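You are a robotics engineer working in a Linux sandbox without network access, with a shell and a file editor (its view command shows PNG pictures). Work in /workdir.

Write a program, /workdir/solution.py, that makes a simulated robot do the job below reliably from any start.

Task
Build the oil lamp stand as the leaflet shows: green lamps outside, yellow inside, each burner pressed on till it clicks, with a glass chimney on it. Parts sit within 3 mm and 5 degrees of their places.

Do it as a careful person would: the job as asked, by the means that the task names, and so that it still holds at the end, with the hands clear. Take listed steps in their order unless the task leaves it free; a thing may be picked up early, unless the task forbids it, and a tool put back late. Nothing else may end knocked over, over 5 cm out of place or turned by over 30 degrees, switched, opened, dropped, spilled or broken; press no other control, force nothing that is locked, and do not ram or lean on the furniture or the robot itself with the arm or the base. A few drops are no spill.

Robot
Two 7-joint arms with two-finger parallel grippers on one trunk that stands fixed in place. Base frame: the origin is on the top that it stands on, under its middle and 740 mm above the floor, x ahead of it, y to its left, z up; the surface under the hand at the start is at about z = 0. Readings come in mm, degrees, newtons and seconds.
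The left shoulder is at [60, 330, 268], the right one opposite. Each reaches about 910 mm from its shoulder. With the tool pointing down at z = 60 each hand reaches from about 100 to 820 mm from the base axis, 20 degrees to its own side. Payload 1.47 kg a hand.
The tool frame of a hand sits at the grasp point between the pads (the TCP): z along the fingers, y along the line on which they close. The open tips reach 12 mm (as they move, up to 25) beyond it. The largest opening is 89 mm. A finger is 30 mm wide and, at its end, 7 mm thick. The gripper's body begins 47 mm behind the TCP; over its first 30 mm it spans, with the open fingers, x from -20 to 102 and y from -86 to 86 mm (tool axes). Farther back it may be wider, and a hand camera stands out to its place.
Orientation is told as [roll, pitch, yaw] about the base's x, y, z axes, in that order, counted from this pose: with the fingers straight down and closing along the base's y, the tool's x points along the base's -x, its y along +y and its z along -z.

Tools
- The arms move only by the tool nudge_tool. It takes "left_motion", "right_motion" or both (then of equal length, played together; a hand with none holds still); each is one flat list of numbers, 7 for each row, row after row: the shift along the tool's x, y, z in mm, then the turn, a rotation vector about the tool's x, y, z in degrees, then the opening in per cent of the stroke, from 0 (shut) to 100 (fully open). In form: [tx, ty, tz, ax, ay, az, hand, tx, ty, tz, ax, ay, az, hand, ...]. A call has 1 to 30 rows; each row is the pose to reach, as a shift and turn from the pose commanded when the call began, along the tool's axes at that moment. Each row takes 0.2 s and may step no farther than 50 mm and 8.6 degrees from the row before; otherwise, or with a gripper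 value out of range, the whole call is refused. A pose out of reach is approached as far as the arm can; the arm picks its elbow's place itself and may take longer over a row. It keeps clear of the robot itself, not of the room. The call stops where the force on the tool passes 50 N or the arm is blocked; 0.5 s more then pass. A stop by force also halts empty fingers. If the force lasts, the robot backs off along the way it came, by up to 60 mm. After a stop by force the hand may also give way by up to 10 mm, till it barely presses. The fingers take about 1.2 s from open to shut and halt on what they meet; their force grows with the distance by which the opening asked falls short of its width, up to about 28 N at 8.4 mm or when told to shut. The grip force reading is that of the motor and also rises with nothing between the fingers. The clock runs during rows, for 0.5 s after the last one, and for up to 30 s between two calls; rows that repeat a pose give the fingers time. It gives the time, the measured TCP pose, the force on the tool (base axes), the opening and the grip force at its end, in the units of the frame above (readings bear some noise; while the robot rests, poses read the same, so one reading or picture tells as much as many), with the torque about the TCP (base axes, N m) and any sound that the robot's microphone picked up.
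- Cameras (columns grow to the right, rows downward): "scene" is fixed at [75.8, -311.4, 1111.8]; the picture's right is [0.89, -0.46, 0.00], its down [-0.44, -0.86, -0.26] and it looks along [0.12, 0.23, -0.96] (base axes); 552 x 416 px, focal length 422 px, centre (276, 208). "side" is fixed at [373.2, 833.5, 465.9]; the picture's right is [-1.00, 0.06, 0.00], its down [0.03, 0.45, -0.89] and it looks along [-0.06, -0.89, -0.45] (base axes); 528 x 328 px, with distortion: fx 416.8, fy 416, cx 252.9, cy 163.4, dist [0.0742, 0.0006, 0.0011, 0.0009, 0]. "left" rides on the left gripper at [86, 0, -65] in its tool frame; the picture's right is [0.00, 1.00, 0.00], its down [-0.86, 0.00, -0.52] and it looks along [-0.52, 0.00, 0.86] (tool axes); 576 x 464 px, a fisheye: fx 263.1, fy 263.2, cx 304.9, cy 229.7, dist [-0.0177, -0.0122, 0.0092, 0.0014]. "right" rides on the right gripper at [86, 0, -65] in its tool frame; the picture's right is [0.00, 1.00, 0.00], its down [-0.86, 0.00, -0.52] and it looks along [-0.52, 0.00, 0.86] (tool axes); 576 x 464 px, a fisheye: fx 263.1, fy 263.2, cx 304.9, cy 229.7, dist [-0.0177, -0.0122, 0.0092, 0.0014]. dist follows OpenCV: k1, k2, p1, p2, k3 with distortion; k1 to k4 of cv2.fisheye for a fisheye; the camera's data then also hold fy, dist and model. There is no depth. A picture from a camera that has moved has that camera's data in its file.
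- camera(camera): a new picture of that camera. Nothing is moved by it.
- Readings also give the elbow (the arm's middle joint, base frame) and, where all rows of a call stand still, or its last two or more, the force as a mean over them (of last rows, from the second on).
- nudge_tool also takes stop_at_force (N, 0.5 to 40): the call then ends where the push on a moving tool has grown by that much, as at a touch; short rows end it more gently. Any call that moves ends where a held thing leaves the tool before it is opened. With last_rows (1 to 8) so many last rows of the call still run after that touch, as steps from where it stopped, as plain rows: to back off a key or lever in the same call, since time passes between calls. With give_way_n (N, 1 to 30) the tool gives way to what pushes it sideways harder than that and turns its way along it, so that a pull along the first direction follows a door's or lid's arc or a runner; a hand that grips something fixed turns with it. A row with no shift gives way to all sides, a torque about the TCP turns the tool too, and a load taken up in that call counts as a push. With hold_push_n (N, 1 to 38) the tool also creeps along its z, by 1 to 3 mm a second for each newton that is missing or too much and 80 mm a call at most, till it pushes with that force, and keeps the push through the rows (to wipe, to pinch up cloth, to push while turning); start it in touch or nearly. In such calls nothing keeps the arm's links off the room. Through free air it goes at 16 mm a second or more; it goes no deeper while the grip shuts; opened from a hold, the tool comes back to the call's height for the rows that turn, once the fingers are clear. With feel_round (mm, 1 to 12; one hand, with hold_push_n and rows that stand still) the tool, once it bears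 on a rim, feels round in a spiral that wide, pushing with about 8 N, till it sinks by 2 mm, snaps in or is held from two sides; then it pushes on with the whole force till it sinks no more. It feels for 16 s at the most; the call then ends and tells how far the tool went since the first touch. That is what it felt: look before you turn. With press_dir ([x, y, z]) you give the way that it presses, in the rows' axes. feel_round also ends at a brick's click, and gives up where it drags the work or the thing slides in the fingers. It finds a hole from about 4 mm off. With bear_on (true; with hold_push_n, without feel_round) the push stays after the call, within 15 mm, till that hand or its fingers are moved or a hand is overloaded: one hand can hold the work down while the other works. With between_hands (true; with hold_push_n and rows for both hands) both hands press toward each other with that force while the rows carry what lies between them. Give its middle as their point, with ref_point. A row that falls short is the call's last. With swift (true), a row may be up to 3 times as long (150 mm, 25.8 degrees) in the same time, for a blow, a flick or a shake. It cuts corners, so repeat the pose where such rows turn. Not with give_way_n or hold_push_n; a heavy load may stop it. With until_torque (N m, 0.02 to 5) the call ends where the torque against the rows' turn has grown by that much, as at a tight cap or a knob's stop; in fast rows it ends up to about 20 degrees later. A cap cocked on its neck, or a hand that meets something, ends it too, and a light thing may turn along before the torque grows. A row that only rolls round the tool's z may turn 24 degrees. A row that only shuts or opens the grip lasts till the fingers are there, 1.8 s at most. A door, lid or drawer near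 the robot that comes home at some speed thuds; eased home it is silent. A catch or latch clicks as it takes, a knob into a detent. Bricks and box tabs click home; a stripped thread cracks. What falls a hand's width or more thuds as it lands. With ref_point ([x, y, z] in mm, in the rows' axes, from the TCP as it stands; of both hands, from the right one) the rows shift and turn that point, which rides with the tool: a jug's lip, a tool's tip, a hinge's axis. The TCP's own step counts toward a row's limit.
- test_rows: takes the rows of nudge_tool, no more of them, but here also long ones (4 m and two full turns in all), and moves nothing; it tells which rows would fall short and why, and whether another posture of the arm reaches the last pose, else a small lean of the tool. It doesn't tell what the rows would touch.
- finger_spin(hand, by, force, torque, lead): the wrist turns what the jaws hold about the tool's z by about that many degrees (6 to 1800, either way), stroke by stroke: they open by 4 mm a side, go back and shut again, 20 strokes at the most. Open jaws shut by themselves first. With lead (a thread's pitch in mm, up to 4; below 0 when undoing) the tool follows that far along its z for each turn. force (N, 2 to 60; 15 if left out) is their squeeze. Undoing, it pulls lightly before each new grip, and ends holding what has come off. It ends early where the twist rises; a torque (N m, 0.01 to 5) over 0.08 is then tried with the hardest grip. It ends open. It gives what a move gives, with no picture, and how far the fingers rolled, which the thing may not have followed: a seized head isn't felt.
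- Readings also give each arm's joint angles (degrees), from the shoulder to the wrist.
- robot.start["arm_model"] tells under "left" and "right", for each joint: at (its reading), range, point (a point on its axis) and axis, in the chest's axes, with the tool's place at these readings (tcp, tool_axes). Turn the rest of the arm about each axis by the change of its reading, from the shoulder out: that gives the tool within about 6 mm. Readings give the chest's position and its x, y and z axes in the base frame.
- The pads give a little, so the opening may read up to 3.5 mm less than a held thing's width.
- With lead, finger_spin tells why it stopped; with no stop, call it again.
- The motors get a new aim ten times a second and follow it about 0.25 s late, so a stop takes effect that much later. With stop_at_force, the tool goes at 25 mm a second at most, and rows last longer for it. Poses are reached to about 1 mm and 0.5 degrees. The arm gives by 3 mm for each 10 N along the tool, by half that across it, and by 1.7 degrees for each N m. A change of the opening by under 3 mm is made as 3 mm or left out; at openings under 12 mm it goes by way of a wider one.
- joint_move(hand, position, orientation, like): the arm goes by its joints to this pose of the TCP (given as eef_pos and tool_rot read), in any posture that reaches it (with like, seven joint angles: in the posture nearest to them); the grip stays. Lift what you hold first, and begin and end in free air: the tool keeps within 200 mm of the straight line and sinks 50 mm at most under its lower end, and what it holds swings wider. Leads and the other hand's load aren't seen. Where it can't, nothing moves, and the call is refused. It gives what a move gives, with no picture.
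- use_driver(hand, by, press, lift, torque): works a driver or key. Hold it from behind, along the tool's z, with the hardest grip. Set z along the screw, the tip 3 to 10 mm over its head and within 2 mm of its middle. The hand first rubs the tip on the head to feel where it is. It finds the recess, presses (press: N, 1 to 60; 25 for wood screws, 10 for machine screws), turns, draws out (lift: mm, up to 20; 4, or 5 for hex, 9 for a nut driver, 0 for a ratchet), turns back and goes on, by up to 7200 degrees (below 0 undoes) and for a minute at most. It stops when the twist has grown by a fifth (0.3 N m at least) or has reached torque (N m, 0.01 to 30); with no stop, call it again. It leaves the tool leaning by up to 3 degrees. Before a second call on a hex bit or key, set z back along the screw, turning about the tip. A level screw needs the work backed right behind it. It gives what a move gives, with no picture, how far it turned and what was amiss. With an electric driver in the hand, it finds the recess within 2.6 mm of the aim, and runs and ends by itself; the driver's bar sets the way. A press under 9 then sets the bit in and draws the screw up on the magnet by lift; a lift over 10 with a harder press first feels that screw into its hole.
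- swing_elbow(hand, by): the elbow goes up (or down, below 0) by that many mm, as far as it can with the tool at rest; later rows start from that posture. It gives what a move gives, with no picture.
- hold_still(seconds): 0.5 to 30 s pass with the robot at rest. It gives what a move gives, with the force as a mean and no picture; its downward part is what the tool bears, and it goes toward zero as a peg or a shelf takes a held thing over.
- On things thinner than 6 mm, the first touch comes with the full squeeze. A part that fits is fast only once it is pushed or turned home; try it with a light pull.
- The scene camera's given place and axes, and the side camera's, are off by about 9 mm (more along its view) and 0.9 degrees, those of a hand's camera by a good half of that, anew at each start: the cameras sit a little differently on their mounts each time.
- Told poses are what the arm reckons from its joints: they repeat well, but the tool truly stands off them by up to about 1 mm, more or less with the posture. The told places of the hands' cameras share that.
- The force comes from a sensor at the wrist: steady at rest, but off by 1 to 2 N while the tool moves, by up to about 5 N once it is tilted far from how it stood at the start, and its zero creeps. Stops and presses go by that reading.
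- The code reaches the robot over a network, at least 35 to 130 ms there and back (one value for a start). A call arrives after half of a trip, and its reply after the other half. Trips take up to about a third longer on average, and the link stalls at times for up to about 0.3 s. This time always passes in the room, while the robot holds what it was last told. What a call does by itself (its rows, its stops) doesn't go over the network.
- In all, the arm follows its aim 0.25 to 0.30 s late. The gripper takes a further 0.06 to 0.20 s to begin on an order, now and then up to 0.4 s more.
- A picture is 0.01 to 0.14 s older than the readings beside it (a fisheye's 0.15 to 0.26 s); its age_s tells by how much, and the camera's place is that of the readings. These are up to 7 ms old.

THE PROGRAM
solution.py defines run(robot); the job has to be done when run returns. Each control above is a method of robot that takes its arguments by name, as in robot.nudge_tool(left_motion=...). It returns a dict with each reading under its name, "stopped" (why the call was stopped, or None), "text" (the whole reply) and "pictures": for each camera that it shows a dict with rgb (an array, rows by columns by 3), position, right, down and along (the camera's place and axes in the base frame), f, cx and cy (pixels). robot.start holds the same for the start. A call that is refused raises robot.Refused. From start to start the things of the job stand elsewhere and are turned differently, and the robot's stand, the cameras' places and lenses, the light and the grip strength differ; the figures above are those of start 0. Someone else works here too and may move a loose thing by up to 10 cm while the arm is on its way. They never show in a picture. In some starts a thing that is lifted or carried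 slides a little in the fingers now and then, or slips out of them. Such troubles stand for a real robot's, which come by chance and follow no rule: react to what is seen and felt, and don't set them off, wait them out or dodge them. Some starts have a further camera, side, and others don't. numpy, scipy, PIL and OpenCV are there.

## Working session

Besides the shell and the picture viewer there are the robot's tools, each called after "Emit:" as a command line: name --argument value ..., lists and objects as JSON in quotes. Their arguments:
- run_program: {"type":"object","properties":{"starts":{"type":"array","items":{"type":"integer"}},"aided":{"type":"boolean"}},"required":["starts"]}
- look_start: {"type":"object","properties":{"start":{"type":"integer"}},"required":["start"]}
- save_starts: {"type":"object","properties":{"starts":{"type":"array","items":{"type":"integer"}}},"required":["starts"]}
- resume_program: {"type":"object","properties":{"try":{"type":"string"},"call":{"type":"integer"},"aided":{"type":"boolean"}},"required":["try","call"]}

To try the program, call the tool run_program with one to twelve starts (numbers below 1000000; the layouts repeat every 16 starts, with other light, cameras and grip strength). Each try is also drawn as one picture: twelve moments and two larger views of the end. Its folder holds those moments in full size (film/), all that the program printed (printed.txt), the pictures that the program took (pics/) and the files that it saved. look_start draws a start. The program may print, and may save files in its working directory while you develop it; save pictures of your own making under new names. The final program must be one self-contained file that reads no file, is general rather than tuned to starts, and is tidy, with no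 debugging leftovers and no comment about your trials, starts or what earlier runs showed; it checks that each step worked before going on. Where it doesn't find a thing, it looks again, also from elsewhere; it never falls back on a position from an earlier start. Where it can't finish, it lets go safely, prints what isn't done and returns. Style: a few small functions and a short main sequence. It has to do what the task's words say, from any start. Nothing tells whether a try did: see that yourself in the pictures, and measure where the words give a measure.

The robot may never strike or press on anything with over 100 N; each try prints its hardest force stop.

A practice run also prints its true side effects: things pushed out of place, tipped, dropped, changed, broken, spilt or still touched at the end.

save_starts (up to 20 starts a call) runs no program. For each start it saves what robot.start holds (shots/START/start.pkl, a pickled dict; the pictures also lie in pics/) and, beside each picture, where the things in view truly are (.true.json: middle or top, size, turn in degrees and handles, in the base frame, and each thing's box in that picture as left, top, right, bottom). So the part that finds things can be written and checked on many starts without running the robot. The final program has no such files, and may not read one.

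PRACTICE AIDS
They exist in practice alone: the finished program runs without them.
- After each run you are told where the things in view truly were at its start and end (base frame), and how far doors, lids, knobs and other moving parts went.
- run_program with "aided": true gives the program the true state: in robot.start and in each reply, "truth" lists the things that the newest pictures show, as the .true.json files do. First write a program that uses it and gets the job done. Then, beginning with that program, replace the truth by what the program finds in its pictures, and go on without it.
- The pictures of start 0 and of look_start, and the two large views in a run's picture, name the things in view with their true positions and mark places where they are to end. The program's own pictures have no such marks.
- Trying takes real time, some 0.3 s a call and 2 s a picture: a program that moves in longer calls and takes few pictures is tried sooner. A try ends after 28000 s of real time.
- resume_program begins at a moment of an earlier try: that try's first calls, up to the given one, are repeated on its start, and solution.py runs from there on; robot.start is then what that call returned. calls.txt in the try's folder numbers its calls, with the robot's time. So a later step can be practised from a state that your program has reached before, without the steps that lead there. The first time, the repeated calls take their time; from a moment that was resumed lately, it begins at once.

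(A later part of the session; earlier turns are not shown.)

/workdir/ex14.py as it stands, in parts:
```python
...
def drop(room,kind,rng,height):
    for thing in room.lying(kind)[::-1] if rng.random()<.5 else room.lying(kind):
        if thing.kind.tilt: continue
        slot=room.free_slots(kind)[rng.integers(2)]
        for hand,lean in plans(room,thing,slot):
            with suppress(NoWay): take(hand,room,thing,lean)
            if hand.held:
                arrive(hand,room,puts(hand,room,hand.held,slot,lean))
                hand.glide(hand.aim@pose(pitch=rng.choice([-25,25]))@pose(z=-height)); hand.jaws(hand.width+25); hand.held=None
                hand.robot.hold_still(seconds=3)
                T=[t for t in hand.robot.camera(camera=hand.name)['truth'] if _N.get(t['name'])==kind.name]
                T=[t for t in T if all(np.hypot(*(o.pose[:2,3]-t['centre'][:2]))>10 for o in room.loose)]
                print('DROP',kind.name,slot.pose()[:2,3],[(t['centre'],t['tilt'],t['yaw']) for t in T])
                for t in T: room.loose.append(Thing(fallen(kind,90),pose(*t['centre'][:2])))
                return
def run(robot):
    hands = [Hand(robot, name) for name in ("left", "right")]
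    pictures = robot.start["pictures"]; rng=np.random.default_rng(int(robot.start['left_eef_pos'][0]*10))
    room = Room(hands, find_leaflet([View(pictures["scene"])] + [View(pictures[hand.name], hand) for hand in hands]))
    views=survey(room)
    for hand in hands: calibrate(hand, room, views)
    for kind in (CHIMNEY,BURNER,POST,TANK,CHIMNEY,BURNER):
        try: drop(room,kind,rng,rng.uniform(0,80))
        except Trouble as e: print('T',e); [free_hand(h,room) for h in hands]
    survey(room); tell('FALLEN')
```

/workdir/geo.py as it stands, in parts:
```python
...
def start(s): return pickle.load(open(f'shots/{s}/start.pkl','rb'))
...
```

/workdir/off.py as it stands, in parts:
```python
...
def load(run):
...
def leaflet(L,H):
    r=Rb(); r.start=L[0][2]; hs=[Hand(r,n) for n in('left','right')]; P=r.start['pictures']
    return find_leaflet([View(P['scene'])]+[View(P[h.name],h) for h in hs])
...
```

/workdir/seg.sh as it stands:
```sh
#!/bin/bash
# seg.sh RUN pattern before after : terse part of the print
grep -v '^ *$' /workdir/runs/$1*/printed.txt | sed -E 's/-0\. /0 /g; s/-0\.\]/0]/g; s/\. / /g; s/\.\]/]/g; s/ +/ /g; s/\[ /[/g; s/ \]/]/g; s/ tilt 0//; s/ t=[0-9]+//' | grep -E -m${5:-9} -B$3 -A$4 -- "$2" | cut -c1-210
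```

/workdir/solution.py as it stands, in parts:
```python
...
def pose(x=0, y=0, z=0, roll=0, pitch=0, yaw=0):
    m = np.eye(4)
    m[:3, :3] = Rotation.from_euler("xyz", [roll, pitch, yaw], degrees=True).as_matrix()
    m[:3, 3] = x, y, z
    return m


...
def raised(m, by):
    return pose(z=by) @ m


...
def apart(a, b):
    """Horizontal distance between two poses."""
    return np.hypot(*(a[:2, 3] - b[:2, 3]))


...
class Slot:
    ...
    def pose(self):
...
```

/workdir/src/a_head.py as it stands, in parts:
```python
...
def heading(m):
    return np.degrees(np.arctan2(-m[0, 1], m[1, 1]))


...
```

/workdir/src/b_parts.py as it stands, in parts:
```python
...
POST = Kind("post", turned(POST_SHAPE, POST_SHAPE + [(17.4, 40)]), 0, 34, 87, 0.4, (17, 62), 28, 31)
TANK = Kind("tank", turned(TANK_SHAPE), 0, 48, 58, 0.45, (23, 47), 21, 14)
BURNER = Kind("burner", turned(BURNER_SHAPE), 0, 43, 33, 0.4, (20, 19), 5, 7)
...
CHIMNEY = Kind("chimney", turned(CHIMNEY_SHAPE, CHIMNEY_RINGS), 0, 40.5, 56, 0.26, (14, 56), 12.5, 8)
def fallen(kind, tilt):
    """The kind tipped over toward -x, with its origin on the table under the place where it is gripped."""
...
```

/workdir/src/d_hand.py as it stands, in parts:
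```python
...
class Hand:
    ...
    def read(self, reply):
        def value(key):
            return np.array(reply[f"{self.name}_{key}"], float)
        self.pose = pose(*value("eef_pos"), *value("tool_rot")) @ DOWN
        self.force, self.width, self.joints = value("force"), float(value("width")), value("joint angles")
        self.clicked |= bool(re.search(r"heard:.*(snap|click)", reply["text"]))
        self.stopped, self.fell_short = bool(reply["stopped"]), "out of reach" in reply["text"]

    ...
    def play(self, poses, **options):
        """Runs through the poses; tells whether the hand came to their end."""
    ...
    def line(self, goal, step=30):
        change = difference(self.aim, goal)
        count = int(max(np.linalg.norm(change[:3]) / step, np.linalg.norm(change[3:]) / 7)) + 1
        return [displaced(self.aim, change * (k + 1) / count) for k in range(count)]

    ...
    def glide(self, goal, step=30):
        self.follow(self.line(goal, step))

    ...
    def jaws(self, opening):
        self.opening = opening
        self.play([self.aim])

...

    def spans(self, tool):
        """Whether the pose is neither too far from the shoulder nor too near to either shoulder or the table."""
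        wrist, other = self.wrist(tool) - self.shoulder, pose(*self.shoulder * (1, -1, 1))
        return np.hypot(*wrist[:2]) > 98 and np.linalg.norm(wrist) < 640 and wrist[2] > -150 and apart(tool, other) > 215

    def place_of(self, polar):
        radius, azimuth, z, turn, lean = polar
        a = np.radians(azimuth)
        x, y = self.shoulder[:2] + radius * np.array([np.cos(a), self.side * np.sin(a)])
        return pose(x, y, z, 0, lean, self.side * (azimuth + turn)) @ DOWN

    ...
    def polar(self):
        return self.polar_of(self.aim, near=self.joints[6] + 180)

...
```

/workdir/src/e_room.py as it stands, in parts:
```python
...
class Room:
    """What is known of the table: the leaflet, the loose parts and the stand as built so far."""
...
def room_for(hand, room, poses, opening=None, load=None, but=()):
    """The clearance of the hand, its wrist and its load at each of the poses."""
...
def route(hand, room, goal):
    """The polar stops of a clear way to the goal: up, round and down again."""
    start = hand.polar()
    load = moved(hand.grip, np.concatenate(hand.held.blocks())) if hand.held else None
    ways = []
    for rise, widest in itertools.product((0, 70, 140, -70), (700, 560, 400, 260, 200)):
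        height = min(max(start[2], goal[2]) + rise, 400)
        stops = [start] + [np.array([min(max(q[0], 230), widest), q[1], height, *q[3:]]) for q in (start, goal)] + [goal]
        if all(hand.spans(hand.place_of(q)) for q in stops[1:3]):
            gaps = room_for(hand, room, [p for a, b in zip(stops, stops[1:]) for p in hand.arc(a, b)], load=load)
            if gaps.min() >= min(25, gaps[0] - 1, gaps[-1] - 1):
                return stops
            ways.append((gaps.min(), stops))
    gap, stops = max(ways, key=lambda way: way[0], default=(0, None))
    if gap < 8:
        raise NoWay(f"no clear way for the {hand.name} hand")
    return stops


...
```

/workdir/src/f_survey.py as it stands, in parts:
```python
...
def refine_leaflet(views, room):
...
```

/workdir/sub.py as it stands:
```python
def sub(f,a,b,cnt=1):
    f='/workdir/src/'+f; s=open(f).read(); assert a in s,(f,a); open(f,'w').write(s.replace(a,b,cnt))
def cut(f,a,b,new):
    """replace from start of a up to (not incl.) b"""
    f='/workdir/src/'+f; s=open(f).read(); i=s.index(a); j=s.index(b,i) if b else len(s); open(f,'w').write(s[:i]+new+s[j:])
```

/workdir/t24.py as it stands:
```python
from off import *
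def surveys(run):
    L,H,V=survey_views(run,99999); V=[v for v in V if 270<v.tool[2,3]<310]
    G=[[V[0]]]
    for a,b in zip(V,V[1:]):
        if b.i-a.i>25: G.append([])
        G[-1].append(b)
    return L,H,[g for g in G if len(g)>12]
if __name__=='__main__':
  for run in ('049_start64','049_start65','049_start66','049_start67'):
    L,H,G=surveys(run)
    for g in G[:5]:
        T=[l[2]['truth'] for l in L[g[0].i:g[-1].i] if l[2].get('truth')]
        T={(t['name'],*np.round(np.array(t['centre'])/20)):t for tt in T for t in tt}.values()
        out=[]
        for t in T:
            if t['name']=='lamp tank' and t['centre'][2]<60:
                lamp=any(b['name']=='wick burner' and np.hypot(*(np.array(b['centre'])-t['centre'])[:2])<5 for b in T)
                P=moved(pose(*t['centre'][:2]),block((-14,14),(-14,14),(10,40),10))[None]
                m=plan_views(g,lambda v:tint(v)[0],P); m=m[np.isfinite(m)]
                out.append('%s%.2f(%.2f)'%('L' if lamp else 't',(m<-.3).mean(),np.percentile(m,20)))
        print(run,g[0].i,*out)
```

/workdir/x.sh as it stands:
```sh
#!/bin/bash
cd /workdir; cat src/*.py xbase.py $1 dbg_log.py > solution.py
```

```bash
cd /workdir && for r in 68 69 71 73; do ./seg.sh 050_start$r 'DROP|FALLEN|^T |^(po|ta|bu|ch).*0\.[0-9][0-9], |Error' 0 0 30 | grep -v '^--' | cut -c1-500; echo; done; grep -A3 -h '^+\|^-po' runs/050_start*/printed.txt | grep '0\.[0-9][0-9], ' | cut -c1-600
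```

```text
tay 709 203 0.69, bu 226 -204 0.66, tag 624 437 0.63, bu 431 518 0.63, bu 197 -288 0.62, po 312 -233 0.60, tag 30 -104 0.59, bu 178 274 0.59, tay -41 -154 0.53, po 773 499 0.48, ch 103 107 0.47, ch 135 29 0.44,
DROP chimney [260 370] [([226.0, 376.0, 20.0], 90, -120.0)]
DROP burner [300 490] [([-697.0, 921.0, -723.0], 0, 114.0)]
DROP post [340 460] [([269.0, 530.0, 17.0], 91, 47.0)]
DROP tank [380 -300] [([422.0, -339.0, 24.0], 90, -134.0)]
T the left hand was held up on its way
DROP burner [280 40] [([390.0, 244.0, 15.0], 144, -104.0)]
 survey(room); tell('FALLEN')

tay 372 479 0.83, tag 484 429 0.77, tay 175 -275 0.77, tag 418 -500 0.77, bu 474 279 0.66, po 511 -160 0.63, bu 564 -434 0.63, bu 256 386 0.63, bu 501 -248 0.63, ch 525 -42 0.54, ch 252 -505 0.54, po 109 242 0.
T the left hand was held up on its way
DROP burner [280 0] [([213.0, -248.0, 17.0], 0, 43.0)]
DROP post [270 -80] [([291.0, -72.0, 17.0], 91, -45.0)]
DROP tank [280 -360] [([261.0, -228.0, 24.0], 90, 173.0), ([162.0, -295.0, 29.0], 0, -90.0)]
DROP chimney [290 -350] [([220.0, -296.0, 20.0], 90, 131.0), ([313.0, 265.0, 28.0], 0, 27.0)]
DROP burner [280 20] [([319.0, -97.0, 17.0], 0, 35.0)]
tay 371 479 0.81, tag 484 429 0.77, tay 161 -296 0.72, bu 319 -98 0.67, bu 474 279 0.66, po 511 -160 0.64, bu 501 -248 0.64, bu 212 -247 0.57, ch 525 -42 0.54, ch 407 -376 0.49, ch 313 265 0.48, po 90 219 -157 
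FALLEN po223,-160,17/90/-144 ta261,-228,24/90/173 ch220,-296,20/90/131

tay 621 -431 0.77, tay 231 335 0.76, tag 496 300 0.73, bu 478 -637 0.71, tag 285 -442 0.68, bu 184 166 0.66, bu 489 -445 0.64, po 406 265 0.61, po 486 -168 0.60, bu 88 123 0.60, ch 294 -531 0.53, ch 494 143 0.4
DROP chimney [520 -300] [([538.0, -197.0, 28.0], 180, 1.0)]
DROP burner [520 -320] [([598.0, -223.0, 14.0], 144, 143.0)]
DROP post [350 370] [([388.0, 334.0, 17.0], 91, -130.0)]
DROP tank [510 -320] [([336.0, -523.0, 29.0], 144, -55.0)]
DROP chimney [510 -320] [([483.0, -266.0, 20.0], 90, 32.0)]
T the right hand was held up on its way

tay 396 361 0.79, tag 207 27 0.74, tay 186 -342 0.72, tag 439 -359 0.69, bu 342 449 0.65, bu 225 -566 0.64, bu 355 221 0.63, po 509 -456 0.59, bu 84 -172 0.58, po 532 -36 0.57, ch 496 279 0.46, ch 238 204 0.46,
DROP chimney [170 -90] [([221.0, -127.0, 20.0], 90, 45.0)]
DROP burner [210 320] [([435.0, 179.0, 14.0], 144, 22.0)]
DROP post [270 320] [([255.0, 349.0, 17.0], 91, -157.0)]
DROP tank [180 -230] [([218.0, -155.0, 29.0], 144, -30.0)]
DROP chimney [560 -350] [([543.0, -410.0, 20.0], 90, 28.0), ([232.0, -102.0, 20.0], 90, 114.0)]
DROP burner [310 -370] [([583.0, -500.0, -726.0], 144, -136.0)]
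tay 396 361 0.77, tag 207 27 0.74, tay 185 -342 0.71, bu 355 221 0.63, bu 83 -172 0.58, po 507 -461 0.57, bu 434 178 0.47, ch 238 204 0.44, ch 538 -229 0.37, ch 205 -147 0.32, po 90 257 344 0.60, ch 90 237 -100
FALLEN po255,349,17/91/-157 ta218,-155,29/144/-30 ch543,-410,20/90/28 ch232,-102,20/90/114 bu435,179,14/144/22 bu583,-500,-726/144/-136

tay 709 203 0.69, bu  226 -204 0.66, tag 624 437 0.63, bu  431 518 0.63, bu  197 -288 0.62, po  312 -233 0.60, tag 30 -104 0.59, bu  178 274 0.59, tay -41 -154 0.53, po  773 499 0.48, ch  103 107 0.47, ch  135 29 0.44, ch  592 314 0.40, ch  479 426 0.40, cl [ 316. -426.] 54[88 t=106]
tay 372 479 0.83, tag 484 429 0.77, tay 175 -275 0.77, tag 418 -500 0.77, bu  474 279 0.66, po  511 -160 0.63, bu  564 -434 0.63, bu  256 386 0.63, bu  501 -248 0.63, ch  525 -42 0.54, ch  252 -505 0.54, po  109 242 0.54, ch  406 -376 0.50, ch  190 300 0.44, cl [ 732. -470.] 52cl [ 748. -536.] 25[84 t=105]
tay 371 479 0.81, tag 484 429 0.77, tay 161 -296 0.72, bu  319 -98 0.67, bu  474 279 0.66, po  511 -160 0.64, bu  501 -248 0.64, bu  212 -247 0.57, ch  525 -42 0.54, ch  407 -376 0.49, ch  313 265 0.48, po 90 219 -157 0.58, ch 90 222 -290 0.43, cl [ 268. -228.] 29cl [ 728. -469.] 49cl [ 750. -538.] 30[317 t=466]
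tay 621 -431 0.77, tay 231 335 0.76, tag 496 300 0.73, bu  478 -637 0.71, tag 285 -442 0.68, bu  184 166 0.66, bu  489 -445 0.64, po  406 265 0.61, po  486 -168 0.60, bu  88 123 0.60, ch  294 -531 0.53, ch  494 143 0.49, ch  326 213 0.47, ch  226 -368 0.41, cl [ 712. -516.] 48[84 t=104]
tay 396 361 0.79, tag 207 27 0.74, tay 186 -342 0.72, tag 439 -359 0.69, bu  342 449 0.65, bu  225 -566 0.64, bu  355 221 0.63, po  509 -456 0.59, bu  84 -172 0.58, po  532 -36 0.57, ch  496 279 0.46, ch  238 204 0.46, ch  287 -331 0.43, ch  539 -229 0.37, cl [ 738. -494.] 72[84 t=96]
tay 396 361 0.77, tag 207 27 0.74, tay 185 -342 0.71, bu  355 221 0.63, bu  83 -172 0.58, po  507 -461 0.57, bu  434 178 0.47, ch  238 204 0.44, ch  538 -229 0.37, ch  205 -147 0.32, po 90 257 344 0.60, ch 90 237 -100 0.39, cl [ 728. -465.] 49[311 t=424]
```

```bash
cd /workdir && for r in 68 69 71; do ./seg.sh 050_start$r '^T ' 6 8 30 | cut -c1-260; echo; done; tail -50 runs/050_start68/printed.txt | grep -v '^ *$' | tail -12 | cut -c1-200;  tail -50 runs/050_start71/printed.txt | grep -v '^ *$' | tail -12 | cut -c1-200
```

```text
 [200] nudge_tool ['heard: thud']
DROP tank [380 -300] [([422.0, -339.0, 24.0], 90, -134.0)]
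 plans l0:6 l15:11 l-15:11
 see chimney [-0.2 0.1 0] 0.41 err[0 0.2 0] [210]
 grip 40.3 [0.2 -0.1 0.4] [213]
 [218] nudge_tool ['left hand out of reach, approached as far as the arm can: row 3 (row 3: the arm would meet the other arm; short by 9.0 mm and 3.0 degrees)']
T the left hand was held up on its way
 down [217.7 -33.1 39.5] [0.7 -0.4 0.3] [225]
 plans r-15:16 r15:17
 see burner [0.2 0.1 0] 0.73 err[0.7 0.6 -0.5] [241]
 grip 43.2 [0 -0.3 0.2] [244]
 [251] nudge_tool ['heard: thud']
DROP burner [280 40] [([390.0, 244.0, 15.0], 144, -104.0)]
(most recent call last):
 File "solution.py", line 1288, in run

 mount [-6.03 3.43 -2.05 0 0.17 0.52] [98]
 mount [4.47 3.93 -4.56 -0.42 0.02 -0.25] [115]
 plans l-15:16 l15:18
 see chimney [0.5 0.7 0] 0.63 err[-0.2 0.1 0] [125]
 grip 40.7 [-0.6 -0.9 0.1] [128]
 [133] nudge_tool ['left hand out of reach, approached as far as the arm can: row 4 (row 4: the arm would meet the other arm; short by 5.0 mm and 5.0 degrees)']
T the left hand was held up on its way
 down [310.8 241.9 42.2] [-0.7 -1.4 -1] [140]
 plans l0:6 l15:10 l-15:11
 see burner [-0.1 5.1 0] 0.82 err[0.1 0.6 -0.5] [150]
 grip 43.2 [-0.2 -0.5 0.5] [153]
 [160] nudge_tool ['heard: thud']
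DROP burner [280 0] [([213.0, -248.0, 17.0], 0, 43.0)]
 plans 
 plans l-28:20 l30:26

DROP chimney [510 -320] [([483.0, -266.0, 20.0], 90, 32.0)]
 plans 
 plans r30:32 r-28:39
 see burner [5.1 -13.4 0] 0.7 err[-0.8 0.8 -0.5] [214]
 grip 43.2 [-0.4 -0.1 0.2] [217]
 [224] nudge_tool ['right hand out of reach, approached as far as the arm can: row 2 (row 2: the arm is stretched; short by 15.0 mm and 5.0 degrees)']
T the right hand was held up on its way
 [228] nudge_tool ['right hand out of reach, approached as far as the arm can: row 2 (row 2: the arm is stretched; short by 14.0 mm and 0.0 degrees)']
 [229] nudge_tool ['right hand out of reach, approached as far as the arm can: row 5 (row 5: the arm would meet the other arm; short by 29.0 mm and 0.0 degrees)']
 [230] nudge_tool ['right hand out of reach, approached as far as the arm can: row 1 (row 1: the arm would meet the other arm; short by 33.0 mm and 0.0 degrees)']
 [231] nudge_tool ['right hand out of reach, approached as far as the arm can: row 1 (row 1: the arm would meet the other arm; short by 33.0 mm and 0.0 degrees)']
 [232] nudge_tool ['right hand out of reach, approached as far as the arm can: row 1 (row 1: the arm would meet the other arm; short by 33.0 mm and 0.0 degrees)']
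 [233] nudge_tool ['right hand out of reach, approached as far as the arm can: row 1 (row 1: the arm would meet the other arm; short by 33.0 mm and 0.0 degrees)']
 [234] nudge_tool ['right hand out of reach, approached as far as the arm can: row 1 (row 1: the arm would meet the other arm; short by 33.0 mm and 0.0 degrees)']
 [235] nudge_tool ['right hand out of reach, approached as far as the arm can: row 1 (row 1: the arm would meet the other arm; short by 33.0 mm and 0.0 degrees)']

  File "solution.py", line 851, in survey
    park(hand, room)
    ~~~~^^^^^^^^^^^^
  File "solution.py", line 631, in park
    travel(hand, room, spot)
    ~~~~~~^^^^^^^^^^^^^^^^^^
  File "solution.py", line 616, in travel
    start, up, over, goal = route(hand, room, np.array(goal, float))
                            ~~~~~^^^^^^^^^^^^^^^^^^^^^^^^^^^^^^^^^^^
  File "solution.py", line 611, in route
    raise NoWay(f"no clear way for the {hand.name} hand")
<run_path>.NoWay: no clear way for the right hand
<run_path>.NoWay: the right hand was held up on its way
During handling of the above exception, another exception occurred:
Traceback (most recent call last):
  File "solution.py", line 1288, in run
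    try: _run(r)
         ~~~~^^^
  File "solution.py", line 1254, in run
    except Trouble as e: print('T',e); [free_hand(h,room) for h in hands]
                                        ~~~~~~~~~^^^^^^^^
  File "solution.py", line 1140, in free_hand
    raise Trouble(f"the {hand.name} hand finds no place for the {kind.name}")
<run_path>.Trouble: the right hand finds no place for the burner
```

```bash
cd /workdir && python3 - <<'E'
import pickle
for run,a,b in (('050_start68',244,253),('050_start71',203,240)):
    L=pickle.load(open(f'runs/{run}/log.pkl','rb'))
    print(run)
    for i in range(a,min(b+1,len(L))):
        k,kw,r=L[i]
        if 'left_eef_pos' not in r: continue
        hn='left' if 'left_motion' in kw or kw.get('hand')=='left' else 'right'
        print(i,k[:5],hn[0],r[hn+'_eef_pos'],r[hn+'_tool_rot'],[round(j) for j in r[hn+'_joint angles']],'| other',r[('left' if hn=='right' else 'right')+'_eef_pos'])
E
```

```text
050_start68
244 nudge r [198.1, -284.1, 31.9] [-0.2, -14.8, -120.0] [48, -37, -32, 181, -36, 50, -8] | other [175.0, 529.2, 340.1]
245 nudge r [198.8, -284.2, 142.0] [-0.1, -14.9, -119.9] [52, -61, -22, 171, -23, 84, -11] | other [175.0, 529.1, 340.1]
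246 nudge r [249.5, -267.6, 141.0] [-0.1, -14.8, -119.9] [54, -44, -27, 164, -25, 74, -13] | other [175.0, 529.2, 340.1]
247 joint r [160.7, -157.5, 142.0] [0.0, -15.0, -74.8] [58, -42, 11, 165, -2, 68, -38] | other [174.9, 529.2, 340.1]
248 nudge r [280.0, 42.5, 141.3] [0.0, -15.0, -75.1] [52, 8, 13, 121, -13, 63, -33] | other [175.0, 529.3, 340.1]
250 nudge r [282.5, 32.6, 198.5] [0.1, 10.0, -75.2] [47, -11, 8, 136, 12, 49, -57] | other [175.0, 529.1, 340.1]
251 nudge r [282.7, 32.8, 198.8] [0.1, 10.0, -75.3] [47, -11, 8, 136, 12, 50, -57] | other [175.0, 529.2, 340.1]
252 hold_ r [282.7, 32.8, 198.8] [0.1, 10.0, -75.3] [47, -11, 8, 136, 12, 50, -57] | other [175.0, 529.2, 340.1]
050_start71
203 joint r [508.6, -323.9, 148.9] [0.1, 15.0, -105.0] [-3, 0, -2, 132, 20, 47, -94] | other [175.1, 529.5, 340.0]
205 nudge r [498.0, -362.7, 198.0] [0.1, 40.0, -105.0] [-12, 0, -11, 128, 44, 66, -121] | other [175.1, 529.5, 340.0]
206 nudge r [498.0, -362.7, 197.9] [0.1, 40.0, -105.0] [-12, 0, -11, 128, 44, 66, -121] | other [175.1, 529.5, 340.0]
207 hold_ r [498.0, -362.7, 197.9] [0.1, 40.0, -105.0] [-12, 0, -11, 128, 44, 66, -121] | other [175.1, 529.5, 340.0]
209 joint r [485.7, -450.7, 197.8] [0.1, 30.2, -120.0] [5, -4, -33, 130, 34, 58, -108] | other [175.2, 529.4, 340.0]
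210 nudge r [485.5, -450.1, 142.5] [-0.3, 29.6, -120.1] [5, 2, -33, 132, 41, 52, -115] | other [175.1, 529.5, 340.0]
212 nudge r [485.5, -450.1, 142.8] [-0.3, 29.6, -120.0] [5, 2, -33, 132, 40, 52, -115] | other [175.1, 529.5, 340.0]
213 hold_ r [485.5, -450.1, 142.8] [-0.3, 29.6, -120.0] [5, 2, -33, 132, 40, 52, -115] | other [175.1, 529.5, 340.0]
215 nudge r [490.7, -464.1, 102.5] [0.1, 30.1, -119.8] [3, 10, -32, 131, 48, 51, -124] | other [175.1, 529.5, 340.0]
216 nudge r [490.6, -463.9, 33.1] [0.2, 30.1, -119.8] [1, 22, -30, 130, 61, 48, -136] | other [175.1, 529.5, 340.0]
217 nudge r [490.6, -463.8, 33.2] [0.2, 30.1, -119.7] [1, 22, -30, 130, 61, 48, -136] | other [175.1, 529.5, 340.0]
218 nudge r [490.9, -463.9, 143.2] [0.2, 30.1, -119.7] [4, 5, -34, 130, 42, 54, -118] | other [175.1, 529.5, 340.0]
219 nudge r [442.5, -448.6, 142.5] [0.1, 30.0, -120.2] [4, -6, -34, 141, 36, 50, -115] | other [175.1, 529.5, 340.0]
220 joint r [411.0, -138.2, 142.3] [-0.1, 30.1, -105.0] [27, -14, -5, 153, 48, 32, -93] | other [175.0, 529.7, 340.0]
221 joint r [170.0, 54.6, 142.7] [0.3, 30.0, -90.1] [52, -19, 27, 159, 60, 15, -65] | other [175.3, 529.3, 340.0]
222 nudge r [277.7, 443.8, 142.8] [-0.3, 29.9, -89.9] [67, 57, 10, 56, 2, 39, -21] | other [175.3, 529.4, 340.0]
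224 nudge r [277.3, 440.4, 165.8] [-0.4, 22.2, -89.9] [70, 69, 8, 27, 0, 63, -18] | other [175.3, 529.4, 340.0]
225 nudge l [175.3, 529.4, 339.9] [0.1, 0.0, 150.0] [-53, -49, -4, 137, -3, 92, -86] | other [277.2, 440.4, 165.8]
226 nudge l [175.3, 529.4, 339.9] [0.1, 0.0, 150.0] [-53, -49, -4, 137, -3, 92, -86] | other [277.2, 440.4, 165.8]
227 nudge r [277.6, 440.3, 166.7] [-0.4, 22.2, -89.9] [70, 69, 8, 27, 0, 63, -18] | other [175.3, 529.4, 339.9]
228 nudge r [276.8, 438.3, 180.1] [-0.4, 22.2, -89.9] [71, 70, 8, 22, 0, 66, -18] | other [175.3, 529.4, 339.9]
229 nudge r [240.1, 306.9, 180.3] [0.2, 22.2, -89.6] [64, 26, 11, 98, 3, 35, -20] | other [175.3, 529.3, 340.0]
230 nudge r [240.3, 307.3, 180.1] [0.2, 22.2, -89.6] [64, 26, 11, 98, 3, 35, -20] | other [175.2, 529.4, 339.9]
231 nudge r [240.3, 307.3, 180.2] [0.2, 22.2, -89.6] [64, 26, 11, 98, 3, 35, -20] | other [175.3, 529.4, 339.9]
232 nudge r [240.3, 307.3, 180.2] [0.2, 22.2, -89.6] [64, 26, 11, 98, 3, 35, -20] | other [175.3, 529.4, 339.9]
233 nudge r [240.3, 307.3, 180.2] [0.2, 22.2, -89.6] [64, 26, 11, 98, 3, 35, -20] | other [175.3, 529.4, 339.9]
234 nudge r [240.3, 307.3, 180.2] [0.2, 22.2, -89.6] [64, 26, 11, 98, 3, 35, -20] | other [175.3, 529.4, 339.9]
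235 nudge r [240.3, 307.3, 180.2] [0.2, 22.2, -89.6] [64, 26, 11, 98, 3, 35, -20] | other [175.3, 529.4, 339.9]
236 nudge r [240.3, 307.3, 180.1] [0.2, 22.2, -89.6] [64, 26, 11, 98, 3, 35, -20] | other [175.3, 529.4, 339.9]
237 nudge r [240.3, 307.3, 180.2] [0.2, 22.2, -89.6] [64, 26, 11, 98, 3, 35, -20] | other [175.3, 529.4, 339.9]
238 nudge r [240.3, 307.3, 180.2] [0.2, 22.2, -89.6] [64, 26, 11, 98, 3, 35, -20] | other [175.3, 529.4, 339.9]
239 nudge r [240.3, 307.3, 180.2] [0.2, 22.2, -89.6] [64, 26, 11, 98, 3, 35, -20] | other [175.3, 529.4, 339.9]
240 nudge r [240.3, 307.3, 180.2] [0.2, 22.2, -89.6] [64, 26, 11, 98, 3, 35, -20] | other [175.3, 529.4, 339.9]
```

View /workdir/runs/050_start71/film.png

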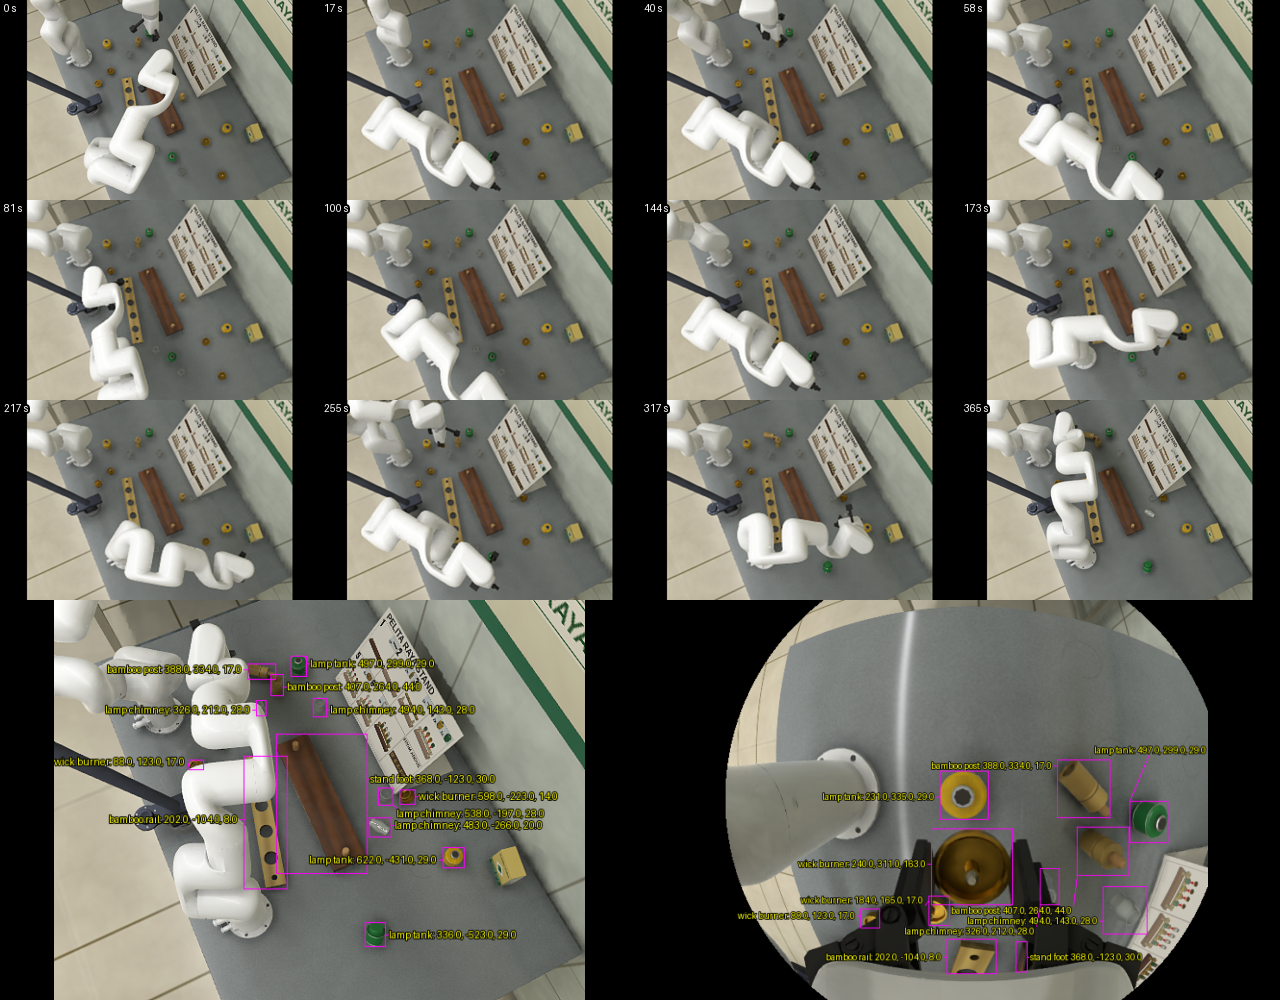

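```bash
cd /workdir && cat > t25.py <<'E'
from t24 import *
L,H,G=surveys('050_start68')
room=Room(H,leaflet(L,H)); refine_leaflet(G[0],room); print()
h=H[1]; h.read(L[252][2]); h.aim=h.pose; print(h.polar(), room.leaflet[:2,3], heading(room.leaflet))
spots = [np.array([230, azimuth, 340, 90, 0]) for azimuth in (60, 90, 30)]
print([room_for(h, room, [h.place_of(q)])[0] for q in spots])
print(route(h,room,spots[0]*1.))
for k in (POST,TANK,BURNER,CHIMNEY):
    f=fallen(k,90); print(k.name,f.length,f.width,f.height,f.rim,f.tips)
E
python3 t25.py; grep -n -B2 -A12 'most recent' runs/050_start68/printed.txt | cut -c1-160 | head -30; sed -n 249,256p runs/050_start68/calls.txt | cut -c1-200
```

```text
  leaflet [-13.  -9.   0.  -0.  -0.  -2.] 0.72
[425.69840263 -58.4568651  198.8        133.77422993  10.        ] [528.5241826  -33.04948459] -45.51014649427579
[np.float64(14.080857737243718), np.float64(63.92045171134339), np.float64(15.299739579962079)]
37-   [251] nudge_tool ['heard: thud']
38-DROP burner [280.  40.] [([390.0, 244.0, 15.0], 144, -104.0)]
39:(most recent call last):
40-  File "solution.py", line 1288, in run
41-    try: _run(r)
42-         ~~~~^^^
43-  File "solution.py", line 1255, in run
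44-    survey(room); tell('FALLEN')
45-    ~~~~~~^^^^^^
46-  File "solution.py", line 851, in survey
47-    park(hand, room)
48-    ~~~~^^^^^^^^^^^^
49-  File "solution.py", line 631, in park
50-    travel(hand, room, spot)
51-    ~~~~~~^^^^^^^^^^^^^^^^^^
249 366.0 s test_rows
250 367.6 s nudge_tool
251 369.0 s nudge_tool
252 372.5 s hold_still
253 372.6 s cameraTraceback (most recent call last):
  File "/workdir/t25.py", line 7, in <module>
    print(route(h,room,spots[0]*1.))
          ~~~~~^^^^^^^^^^^^^^^^^^^^
  File "<string>", line 611, in route
off.NoWay: no clear way for the right hand
```

```bash
cd /workdir && python3 - <<'E'
from sub import *
cut('d_hand.py','    def spans','    def place_of','''    def spans(self, tool):
        """Whether the pose is within reach, not cramped, and clear of the other arm when that is parked."""
        wrist, other = self.wrist(tool) - self.shoulder, pose(*self.shoulder * (1, -1, 1))
        return (np.hypot(*wrist[:2]) > 98 and np.linalg.norm(wrist) < 640 and wrist[2] > -150
                and apart(tool, other) > 215 and apart(tool, other @ pose(115, -200 * self.side)) > 300)

''')
sub('e_room.py','''    for rise, widest in itertools.product((0, 70, 140, -70), (700, 560, 400, 260, 200)):
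        height = min(max(start[2], goal[2]) + rise, 400)
        stops = [start] + [np.array([min(max(q[0], 230), widest), q[1], height, *q[3:]]) for q in (start, goal)] + [goal]
''','''    for wrist, rise, widest in itertools.product((None, (90, 0)), (0, 70, 140, -70), (700, 560, 400, 260, 200)):
        height = min(max(start[2], goal[2]) + rise, 400)
        up, over = (np.array([min(max(q[0], 230), widest), q[1], height, *(wrist or q[3:])]) for q in (start, goal))
        stops = [start, up, over, goal]
''')
sub('e_room.py','if all(hand.spans(hand.place_of(q)) for q in stops[1:3]):','if hand.spans(hand.place_of(up)) and hand.spans(hand.place_of(over)):')
E
sed -i 's/print(route(h,room,spots\[0\]\*1.))/print(route(h,room,spots[1]*1.))/' t25.py; python3 t25.py
python3 - <<'E'
s=open('/workdir/ex14.py').read()
s=s.replace("hand.glide(hand.aim@pose(pitch=rng.choice([-25,25]))@pose(z=-height)); hand.jaws(hand.width+25); hand.held=None",
"hand.play(hand.line(raised(hand.aim,height)@pose(pitch=rng.choice([-20,20])))); hand.jaws(hand.width+25); hand.held=None")
s=s.replace("rng.uniform(0,80)","rng.uniform(-30,30)").replace("if thing.kind.tilt: continue","if thing.kind.tilt or thing.pose[0,3]<150: continue")
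open('/workdir/ex14.py','w').write(s)
E
./x.sh ex14.py; python3 -m py_compile solution.py
```

```text
  leaflet [-13.  -9.   0.  -0.  -0.  -2.] 0.72
[425.69840263 -58.4568651  198.8        133.77422993  10.        ] [528.5241826  -33.04948459] -45.51014649427579
[np.float64(14.080857737243718), np.float64(63.92045171134339), np.float64(15.299739579962079)]
[array([425.69840263, -58.4568651 , 198.8       , 133.77422993,  10.        ]), array([200.       , -58.4568651, 340.       ,  90.       ,   0.       ]), array([200.,  90., 340.,  90.,   0.]), array([230.,  90., 340.,  90.,   0.])]
post 97 34 34.13132775803242 (0, np.float64(17.065663879016206)) 2
tank 68 48 47.92957922840978 (0, np.float64(23.929579228409775)) 7.929579228409775
burner 43 43 43.2 (0, np.float64(21.600000000000005)) 5.600000000000005
chimney 66 40.5 40.29159738614783 (0, np.float64(20.299999999999997)) 4.299999999999997
```

Emit:
run_program --starts '[72,74,75,76,77,78]' --aided true

```text
start 72: the program ran to its end; ended at 475 s after 308 calls; force stops 0; side effects: none; picture: runs/051_start72/film.png
truly, at the start (base frame, mm): stand foot middle [354.0, 9.0, 30.0], turned -86.0 degrees; bamboo post middle [477.0, 221.0, 44.0], turned 175.0 degrees; bamboo post middle [502.0, -52.0, 44.0], turned 72.0 degrees; bamboo rail middle [201.0, 13.0, 8.0], turned 90.0 degrees; lamp tank middle [282.0, -268.0, 29.0], turned 174.0 degrees; lamp chimney middle [361.0, -271.0, 28.0], turned 149.0 degrees; lamp tank middle [346.0, 511.0, 29.0], turned 86.0 degrees; lamp chimney middle [567.0, 268.0, 28.0], turned 127.0 degrees; lamp tank middle [500.0, -153.0, 29.0], turned 164.0 degrees; lamp chimney middle [155.0, 263.0, 28.0], turned 83.0 degrees; lamp tank middle [257.0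, 297.0, 29.0], turned 61.0 degrees; lamp chimney middle [505.0, -225.0, 28.0], turned 63.0 degrees; wick burner middle [431.0, 368.0, 17.0], turned 63.0 degrees; wick burner middle [313.0, -377.0, 17.0], turned 150.0 degrees; wick burner middle [251.0, 416.0, 17.0], turned -96.0 degrees; wick burner middle [537.0, -374.0, 17.0], turned -101.0 degrees
truly, at the end (base frame, mm): stand foot middle [354.0, 9.0, 30.0], turned -86.0 degrees; bamboo post middle [477.0, 221.0, 44.0], turned 175.0 degrees; bamboo post middle [249.0, -373.0, 17.0], turned -100.0 degrees; bamboo rail middle [201.0, 13.0, 8.0], turned 90.0 degrees; lamp tank middle [282.0, -268.0, 29.0], turned 174.0 degrees; lamp chimney middle [448.0, -296.0, 20.0], turned -149.0 degrees; lamp tank middle [584.0, 371.0, 24.0], turned -4.0 degrees; lamp chimney middle [186.0, -506.0, 20.0], turned 151.0 degrees; lamp tank middle [500.0, -153.0, 29.0], turned 164.0 degrees; lamp chimney middle [155.0, 263.0, 28.0], turned 83.0 degrees; lamp tank middle [257.0, 297.0, 29.0], turned 61.0 degrees; lamp chimney middle [505.0, -225.0, 28.0], turned 63.0 degrees; wick burner middle [431.0, 368.0, 17.0], turned 63.0 degrees; wick burner middle [538.0, 45.0, 14.0], turned 178.0 degrees; wick burner middle [251.0, 416.0, 17.0], turned -96.0 degrees; wick burner middle [282.0, -579.0, 17.0], turned 60.0 degrees

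start 74: the program ran to its end; ended at 468 s after 303 calls; force stops 0; side effects: none; picture: runs/051_start74/film.png
truly, at the start (base frame, mm): stand foot middle [416.0, 165.0, 30.0], turned -99.0 degrees; bamboo post middle [368.0, 450.0, 44.0], turned 29.0 degrees; bamboo post middle [537.0, 101.0, 44.0], turned 179.0 degrees; bamboo rail middle [266.0, 78.0, 8.0], turned -89.0 degrees; lamp tank middle [178.0, -93.0, 29.0], turned 150.0 degrees; lamp chimney middle [234.0, -234.0, 28.0], turned -74.0 degrees; lamp tank middle [194.0, 295.0, 29.0], turned -85.0 degrees; lamp chimney middle [575.0, 396.0, 28.0], turned -111.0 degrees; lamp tank middle [354.0, -265.0, 29.0], turned -142.0 degrees; lamp chimney middle [478.0, 472.0, 28.0], turned 33.0 degrees; lamp tank middle [193.0, 113.0, 29.0], turned 179.0 degrees; lamp chimney middle [300.0, -385.0, 28.0], turned -169.0 degrees; wick burner middle [202.0, 556.0, 17.0], turned -83.0 degrees; wick burner middle [511.0, -103.0, 17.0], turned -159.0 degrees; wick burner middle [205.0, 411.0, 17.0], turned 101.0 degrees; wick burner middle [370.0, -358.0, 17.0], turned 17.0 degrees
truly, at the end (base frame, mm): stand foot middle [416.0, 165.0, 30.0], turned -99.0 degrees; bamboo post middle [368.0, 450.0, 44.0], turned 29.0 degrees; bamboo post middle [465.0, -332.0, 44.0], turned 90.0 degrees; bamboo rail middle [266.0, 78.0, 8.0], turned -89.0 degrees; lamp tank middle [178.0, -93.0, 29.0], turned 150.0 degrees; lamp chimney middle [234.0, -234.0, 28.0], turned -74.0 degrees; lamp tank middle [194.0, 295.0, 29.0], turned -85.0 degrees; lamp chimney middle [575.0, 396.0, 28.0], turned -111.0 degrees; lamp tank middle [354.0, -265.0, 29.0], turned -142.0 degrees; lamp chimney middle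 [598.0, -213.0, 20.0], turned 173.0 degrees; lamp tank middle [145.0, 79.0, 29.0], turned 180.0 degrees; lamp chimney middle [157.0, -461.0, 20.0], turned -153.0 degrees; wick burner middle [202.0, 556.0, 17.0], turned -83.0 degrees; wick burner middle [523.0, -204.0, 17.0], turned -84.0 degrees; wick burner middle [205.0, 411.0, 17.0], turned 101.0 degrees; wick burner middle [578.0, -160.0, 23.0], turned 36.0 degrees

start 75: the program ran to its end; ended at 465 s after 305 calls; force stops 0; side effects: none; picture: runs/051_start75/film.png
truly, at the start (base frame, mm): stand foot middle [394.0, 216.0, 30.0], turned 90.0 degrees; bamboo post middle [346.0, 629.0, 44.0], turned 7.0 degrees; bamboo post middle [538.0, 85.0, 44.0], turned -111.0 degrees; bamboo rail middle [271.0, 170.0, 8.0], turned -90.0 degrees; lamp tank middle [116.0, -122.0, 29.0], turned 153.0 degrees; lamp chimney middle [280.0, -253.0, 28.0], turned -63.0 degrees; lamp tank middle [251.0, 422.0, 29.0], turned 164.0 degrees; lamp chimney middle [367.0, 705.0, 28.0], turned -88.0 degrees; lamp tank middle [508.0, 232.0, 29.0], turned -81.0 degrees; lamp chimney middle [486.0, 563.0, 28.0], turned 105.0 degrees; lamp tank middle [172.0, 418.0, 29.0], turned 113.0 degrees; lamp chimney middle [148.0, 190.0, 28.0], turned 54.0 degrees; wick burner middle [396.0, 487.0, 17.0], turned 23.0 degrees; wick burner middle [142.0, 81.0, 17.0], turned -14.0 degrees; wick burner middle [136.0, 565.0, 17.0], turned 45.0 degrees; wick burner middle [349.0, -94.0, 17.0], turned 2.0 degrees
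truly, at the end (base frame, mm): stand foot middle [394.0, 216.0, 30.0], turned 90.0 degrees; bamboo post middle [465.0, -82.0, 17.0], turned -31.0 degrees; bamboo post middle [538.0, 85.0, 44.0], turned -111.0 degrees; bamboo rail middle [271.0, 170.0, 8.0], turned -90.0 degrees; lamp tank middle [115.0, -121.0, 29.0], turned 152.0 degrees; lamp chimney middle [214.0, -252.0, 28.0], turned -63.0 degrees; lamp tank middle [386.0, -231.0, 24.0], turned 148.0 degrees; lamp chimney middle [367.0, 705.0, 28.0], turned -88.0 degrees; lamp tank middle [508.0, 232.0, 29.0], turned -81.0 degrees; lamp chimney middle [486.0, 563.0, 28.0], turned 105.0 degrees; lamp tank middle [172.0, 418.0, 29.0], turned 113.0 degrees; lamp chimney middle [148.0, 190.0, 28.0], turned 54.0 degrees; wick burner middle [101.0, -173.0, 17.0], turned -38.0 degrees; wick burner middle [142.0, 81.0, 17.0], turned -14.0 degrees; wick burner middle [136.0, 565.0, 17.0], turned 45.0 degrees; wick burner middle [516.0, -398.0, 14.0], turned -176.0 degrees

start 76: the program ran to its end; ended at 436 s after 292 calls; force stops 0; side effects: none; picture: runs/051_start76/film.png
truly, at the start (base frame, mm): stand foot middle [494.0, -75.0, 30.0], turned -98.0 degrees; bamboo post middle [216.0, 369.0, 44.0], turned -115.0 degrees; bamboo post middle [183.0, -243.0, 44.0], turned -89.0 degrees; bamboo rail middle [261.0, -57.0, 8.0], turned -95.0 degrees; lamp tank middle [222.0, -511.0, 29.0], turned -160.0 degrees; lamp chimney middle [547.0, -506.0, 28.0], turned 146.0 degrees; lamp tank middle [477.0, 242.0, 29.0], turned 66.0 degrees; lamp chimney middle [472.0, 443.0, 28.0], turned -86.0 degrees; lamp tank middle [362.0, -103.0, 29.0], turned 135.0 degrees; lamp chimney middle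 [279.0, 436.0, 28.0], turned -149.0 degrees; lamp tank middle [283.0, 224.0, 29.0], turned 108.0 degrees; lamp chimney middle [206.0, -369.0, 28.0], turned 25.0 degrees; wick burner middle [164.0, 100.0, 17.0], turned -85.0 degrees; wick burner middle [166.0, -108.0, 17.0], turned -137.0 degrees; wick burner middle [311.0, 331.0, 17.0], turned 162.0 degrees; wick burner middle [564.0, -367.0, 17.0], turned 58.0 degrees
truly, at the end (base frame, mm): stand foot middle [494.0, -75.0, 30.0], turned -98.0 degrees; bamboo post middle [385.0, 74.0, 17.0], turned 178.0 degrees; bamboo post middle [183.0, -243.0, 44.0], turned -89.0 degrees; bamboo rail middle [261.0, -57.0, 8.0], turned -95.0 degrees; lamp tank middle [222.0, -511.0, 29.0], turned -160.0 degrees; lamp chimney middle [547.0, -506.0, 28.0], turned 146.0 degrees; lamp tank middle [432.0, 370.0, 29.0], turned 177.0 degrees; lamp chimney middle [405.0, 432.0, 28.0], turned -86.0 degrees; lamp tank middle [362.0, -103.0, 29.0], turned 135.0 degrees; lamp chimney middle [279.0, 436.0, 28.0], turned -149.0 degrees; lamp tank middle [283.0, 224.0, 29.0], turned 108.0 degrees; lamp chimney middle [206.0, -369.0, 28.0], turned 25.0 degrees; wick burner middle [424.0, 485.0, 14.0], turned 170.0 degrees; wick burner middle [166.0, -108.0, 17.0], turned -137.0 degrees; wick burner middle [307.0, -45.0, 23.0], turned 90.0 degrees; wick burner middle [564.0, -367.0, 17.0], turned 58.0 degrees

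start 77: the program ran to its end; ended at 480 s after 318 calls; force stops 0; side effects: none; picture: runs/051_start77/film.png
truly, at the start (base frame, mm): stand foot middle [503.0, 41.0, 30.0], turned 88.0 degrees; bamboo post middle [387.0, 168.0, 44.0], turned 68.0 degrees; bamboo post middle [389.0, -206.0, 44.0], turned -154.0 degrees; bamboo rail middle [278.0, 56.0, 8.0], turned 93.0 degrees; lamp tank middle [401.0, -3.0, 29.0], turned 105.0 degrees; lamp chimney middle [431.0, -272.0, 28.0], turned -98.0 degrees; lamp tank middle [472.0, 333.0, 29.0], turned -51.0 degrees; lamp chimney middle [603.0, 324.0, 28.0], turned -91.0 degrees; lamp tank middle [285.0, -262.0, 29.0], turned -141.0 degrees; lamp chimney middle [190.0, 444.0, 28.0], turned -179.0 degrees; lamp tank middle [300.0, 299.0, 29.0], turned -93.0 degrees; lamp chimney middle [58.0, -138.0, 28.0], turned -16.0 degrees; wick burner middle [319.0, 553.0, 17.0], turned 88.0 degrees; wick burner middle [186.0, -245.0, 17.0], turned 65.0 degrees; wick burner middle [178.0, 317.0, 17.0], turned 83.0 degrees; wick burner middle [393.0, -365.0, 17.0], turned 26.0 degrees
truly, at the end (base frame, mm): stand foot middle [503.0, 41.0, 30.0], turned 88.0 degrees; bamboo post middle [381.0, 157.0, 44.0], turned 70.0 degrees; bamboo post middle [389.0, -206.0, 44.0], turned -154.0 degrees; bamboo rail middle [278.0, 56.0, 8.0], turned 93.0 degrees; lamp tank middle [401.0, -3.0, 29.0], turned 105.0 degrees; lamp chimney middle [694.0, -218.0, 20.0], turned 36.0 degrees; lamp tank middle [370.0, 69.0, 29.0], turned -77.0 degrees; lamp chimney middle [603.0, 324.0, 28.0], turned -91.0 degrees; lamp tank middle [285.0, -262.0, 29.0], turned -141.0 degrees; lamp chimney middle [434.0, 283.0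, 20.0], turned -168.0 degrees; lamp tank middle [300.0, 299.0, 29.0], turned -93.0 degrees; lamp chimney middle [58.0, -138.0, 28.0], turned -16.0 degrees; wick burner middle [319.0, 553.0, 17.0], turned 88.0 degrees; wick burner middle [195.0, -181.0, 17.0], turned 109.0 degrees; wick burner middle [513.0, -288.0, 17.0], turned -66.0 degrees; wick burner middle [393.0, -365.0, 17.0], turned 26.0 degrees

start 78: the program ran to its end; ended at 453 s after 311 calls; force stops 0; side effects: none; picture: runs/051_start78/film.png
truly, at the start (base frame, mm): stand foot middle [406.0, -84.0, 30.0], turned -88.0 degrees; bamboo post middle [510.0, 0.0, 44.0], turned 156.0 degrees; bamboo post middle [528.0, -149.0, 44.0], turned 13.0 degrees; bamboo rail middle [284.0, 2.0, 8.0], turned -87.0 degrees; lamp tank middle [137.0, -81.0, 29.0], turned 4.0 degrees; lamp chimney middle [374.0, -580.0, 28.0], turned 52.0 degrees; lamp tank middle [141.0, 75.0, 29.0], turned 4.0 degrees; lamp chimney middle [234.0, 447.0, 28.0], turned 158.0 degrees; lamp tank middle [446.0, -429.0, 29.0], turned 77.0 degrees; lamp chimney middle [442.0, 428.0, 28.0], turned -8.0 degrees; lamp tank middle [477.0, 216.0, 29.0], turned -60.0 degrees; lamp chimney middle [223.0, -320.0, 28.0], turned -59.0 degrees; wick burner middle [179.0, -10.0, 17.0], turned 91.0 degrees; wick burner middle [530.0, -70.0, 17.0], turned 150.0 degrees; wick burner middle [123.0, 166.0, 17.0], turned 177.0 degrees; wick burner middle [534.0, -295.0, 17.0], turned -66.0 degrees
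truly, at the end (base frame, mm): stand foot middle [406.0, -84.0, 30.0], turned -88.0 degrees; bamboo post middle [380.0, 245.0, 17.0], turned -167.0 degrees; bamboo post middle [528.0, -149.0, 44.0], turned 13.0 degrees; bamboo rail middle [284.0, 2.0, 8.0], turned -87.0 degrees; lamp tank middle [137.0, -81.0, 29.0], turned 4.0 degrees; lamp chimney middle [342.0, -432.0, 20.0], turned 5.0 degrees; lamp tank middle [141.0, 75.0, 29.0], turned 4.0 degrees; lamp chimney middle [240.0, 372.0, 20.0], turned 116.0 degrees; lamp tank middle [446.0, -429.0, 29.0], turned 77.0 degrees; lamp chimney middle [442.0, 428.0, 28.0], turned -8.0 degrees; lamp tank middle [195.0, 332.0, 24.0], turned -51.0 degrees; lamp chimney middle [223.0, -320.0, 28.0], turned -59.0 degrees; wick burner middle [179.0, -10.0, 17.0], turned 91.0 degrees; wick burner middle [532.0, -12.0, 17.0], turned 151.0 degrees; wick burner middle [123.0, 166.0, 17.0], turned 177.0 degrees; wick burner middle [640.0, 268.0, 17.0], turned 67.0 degrees
```

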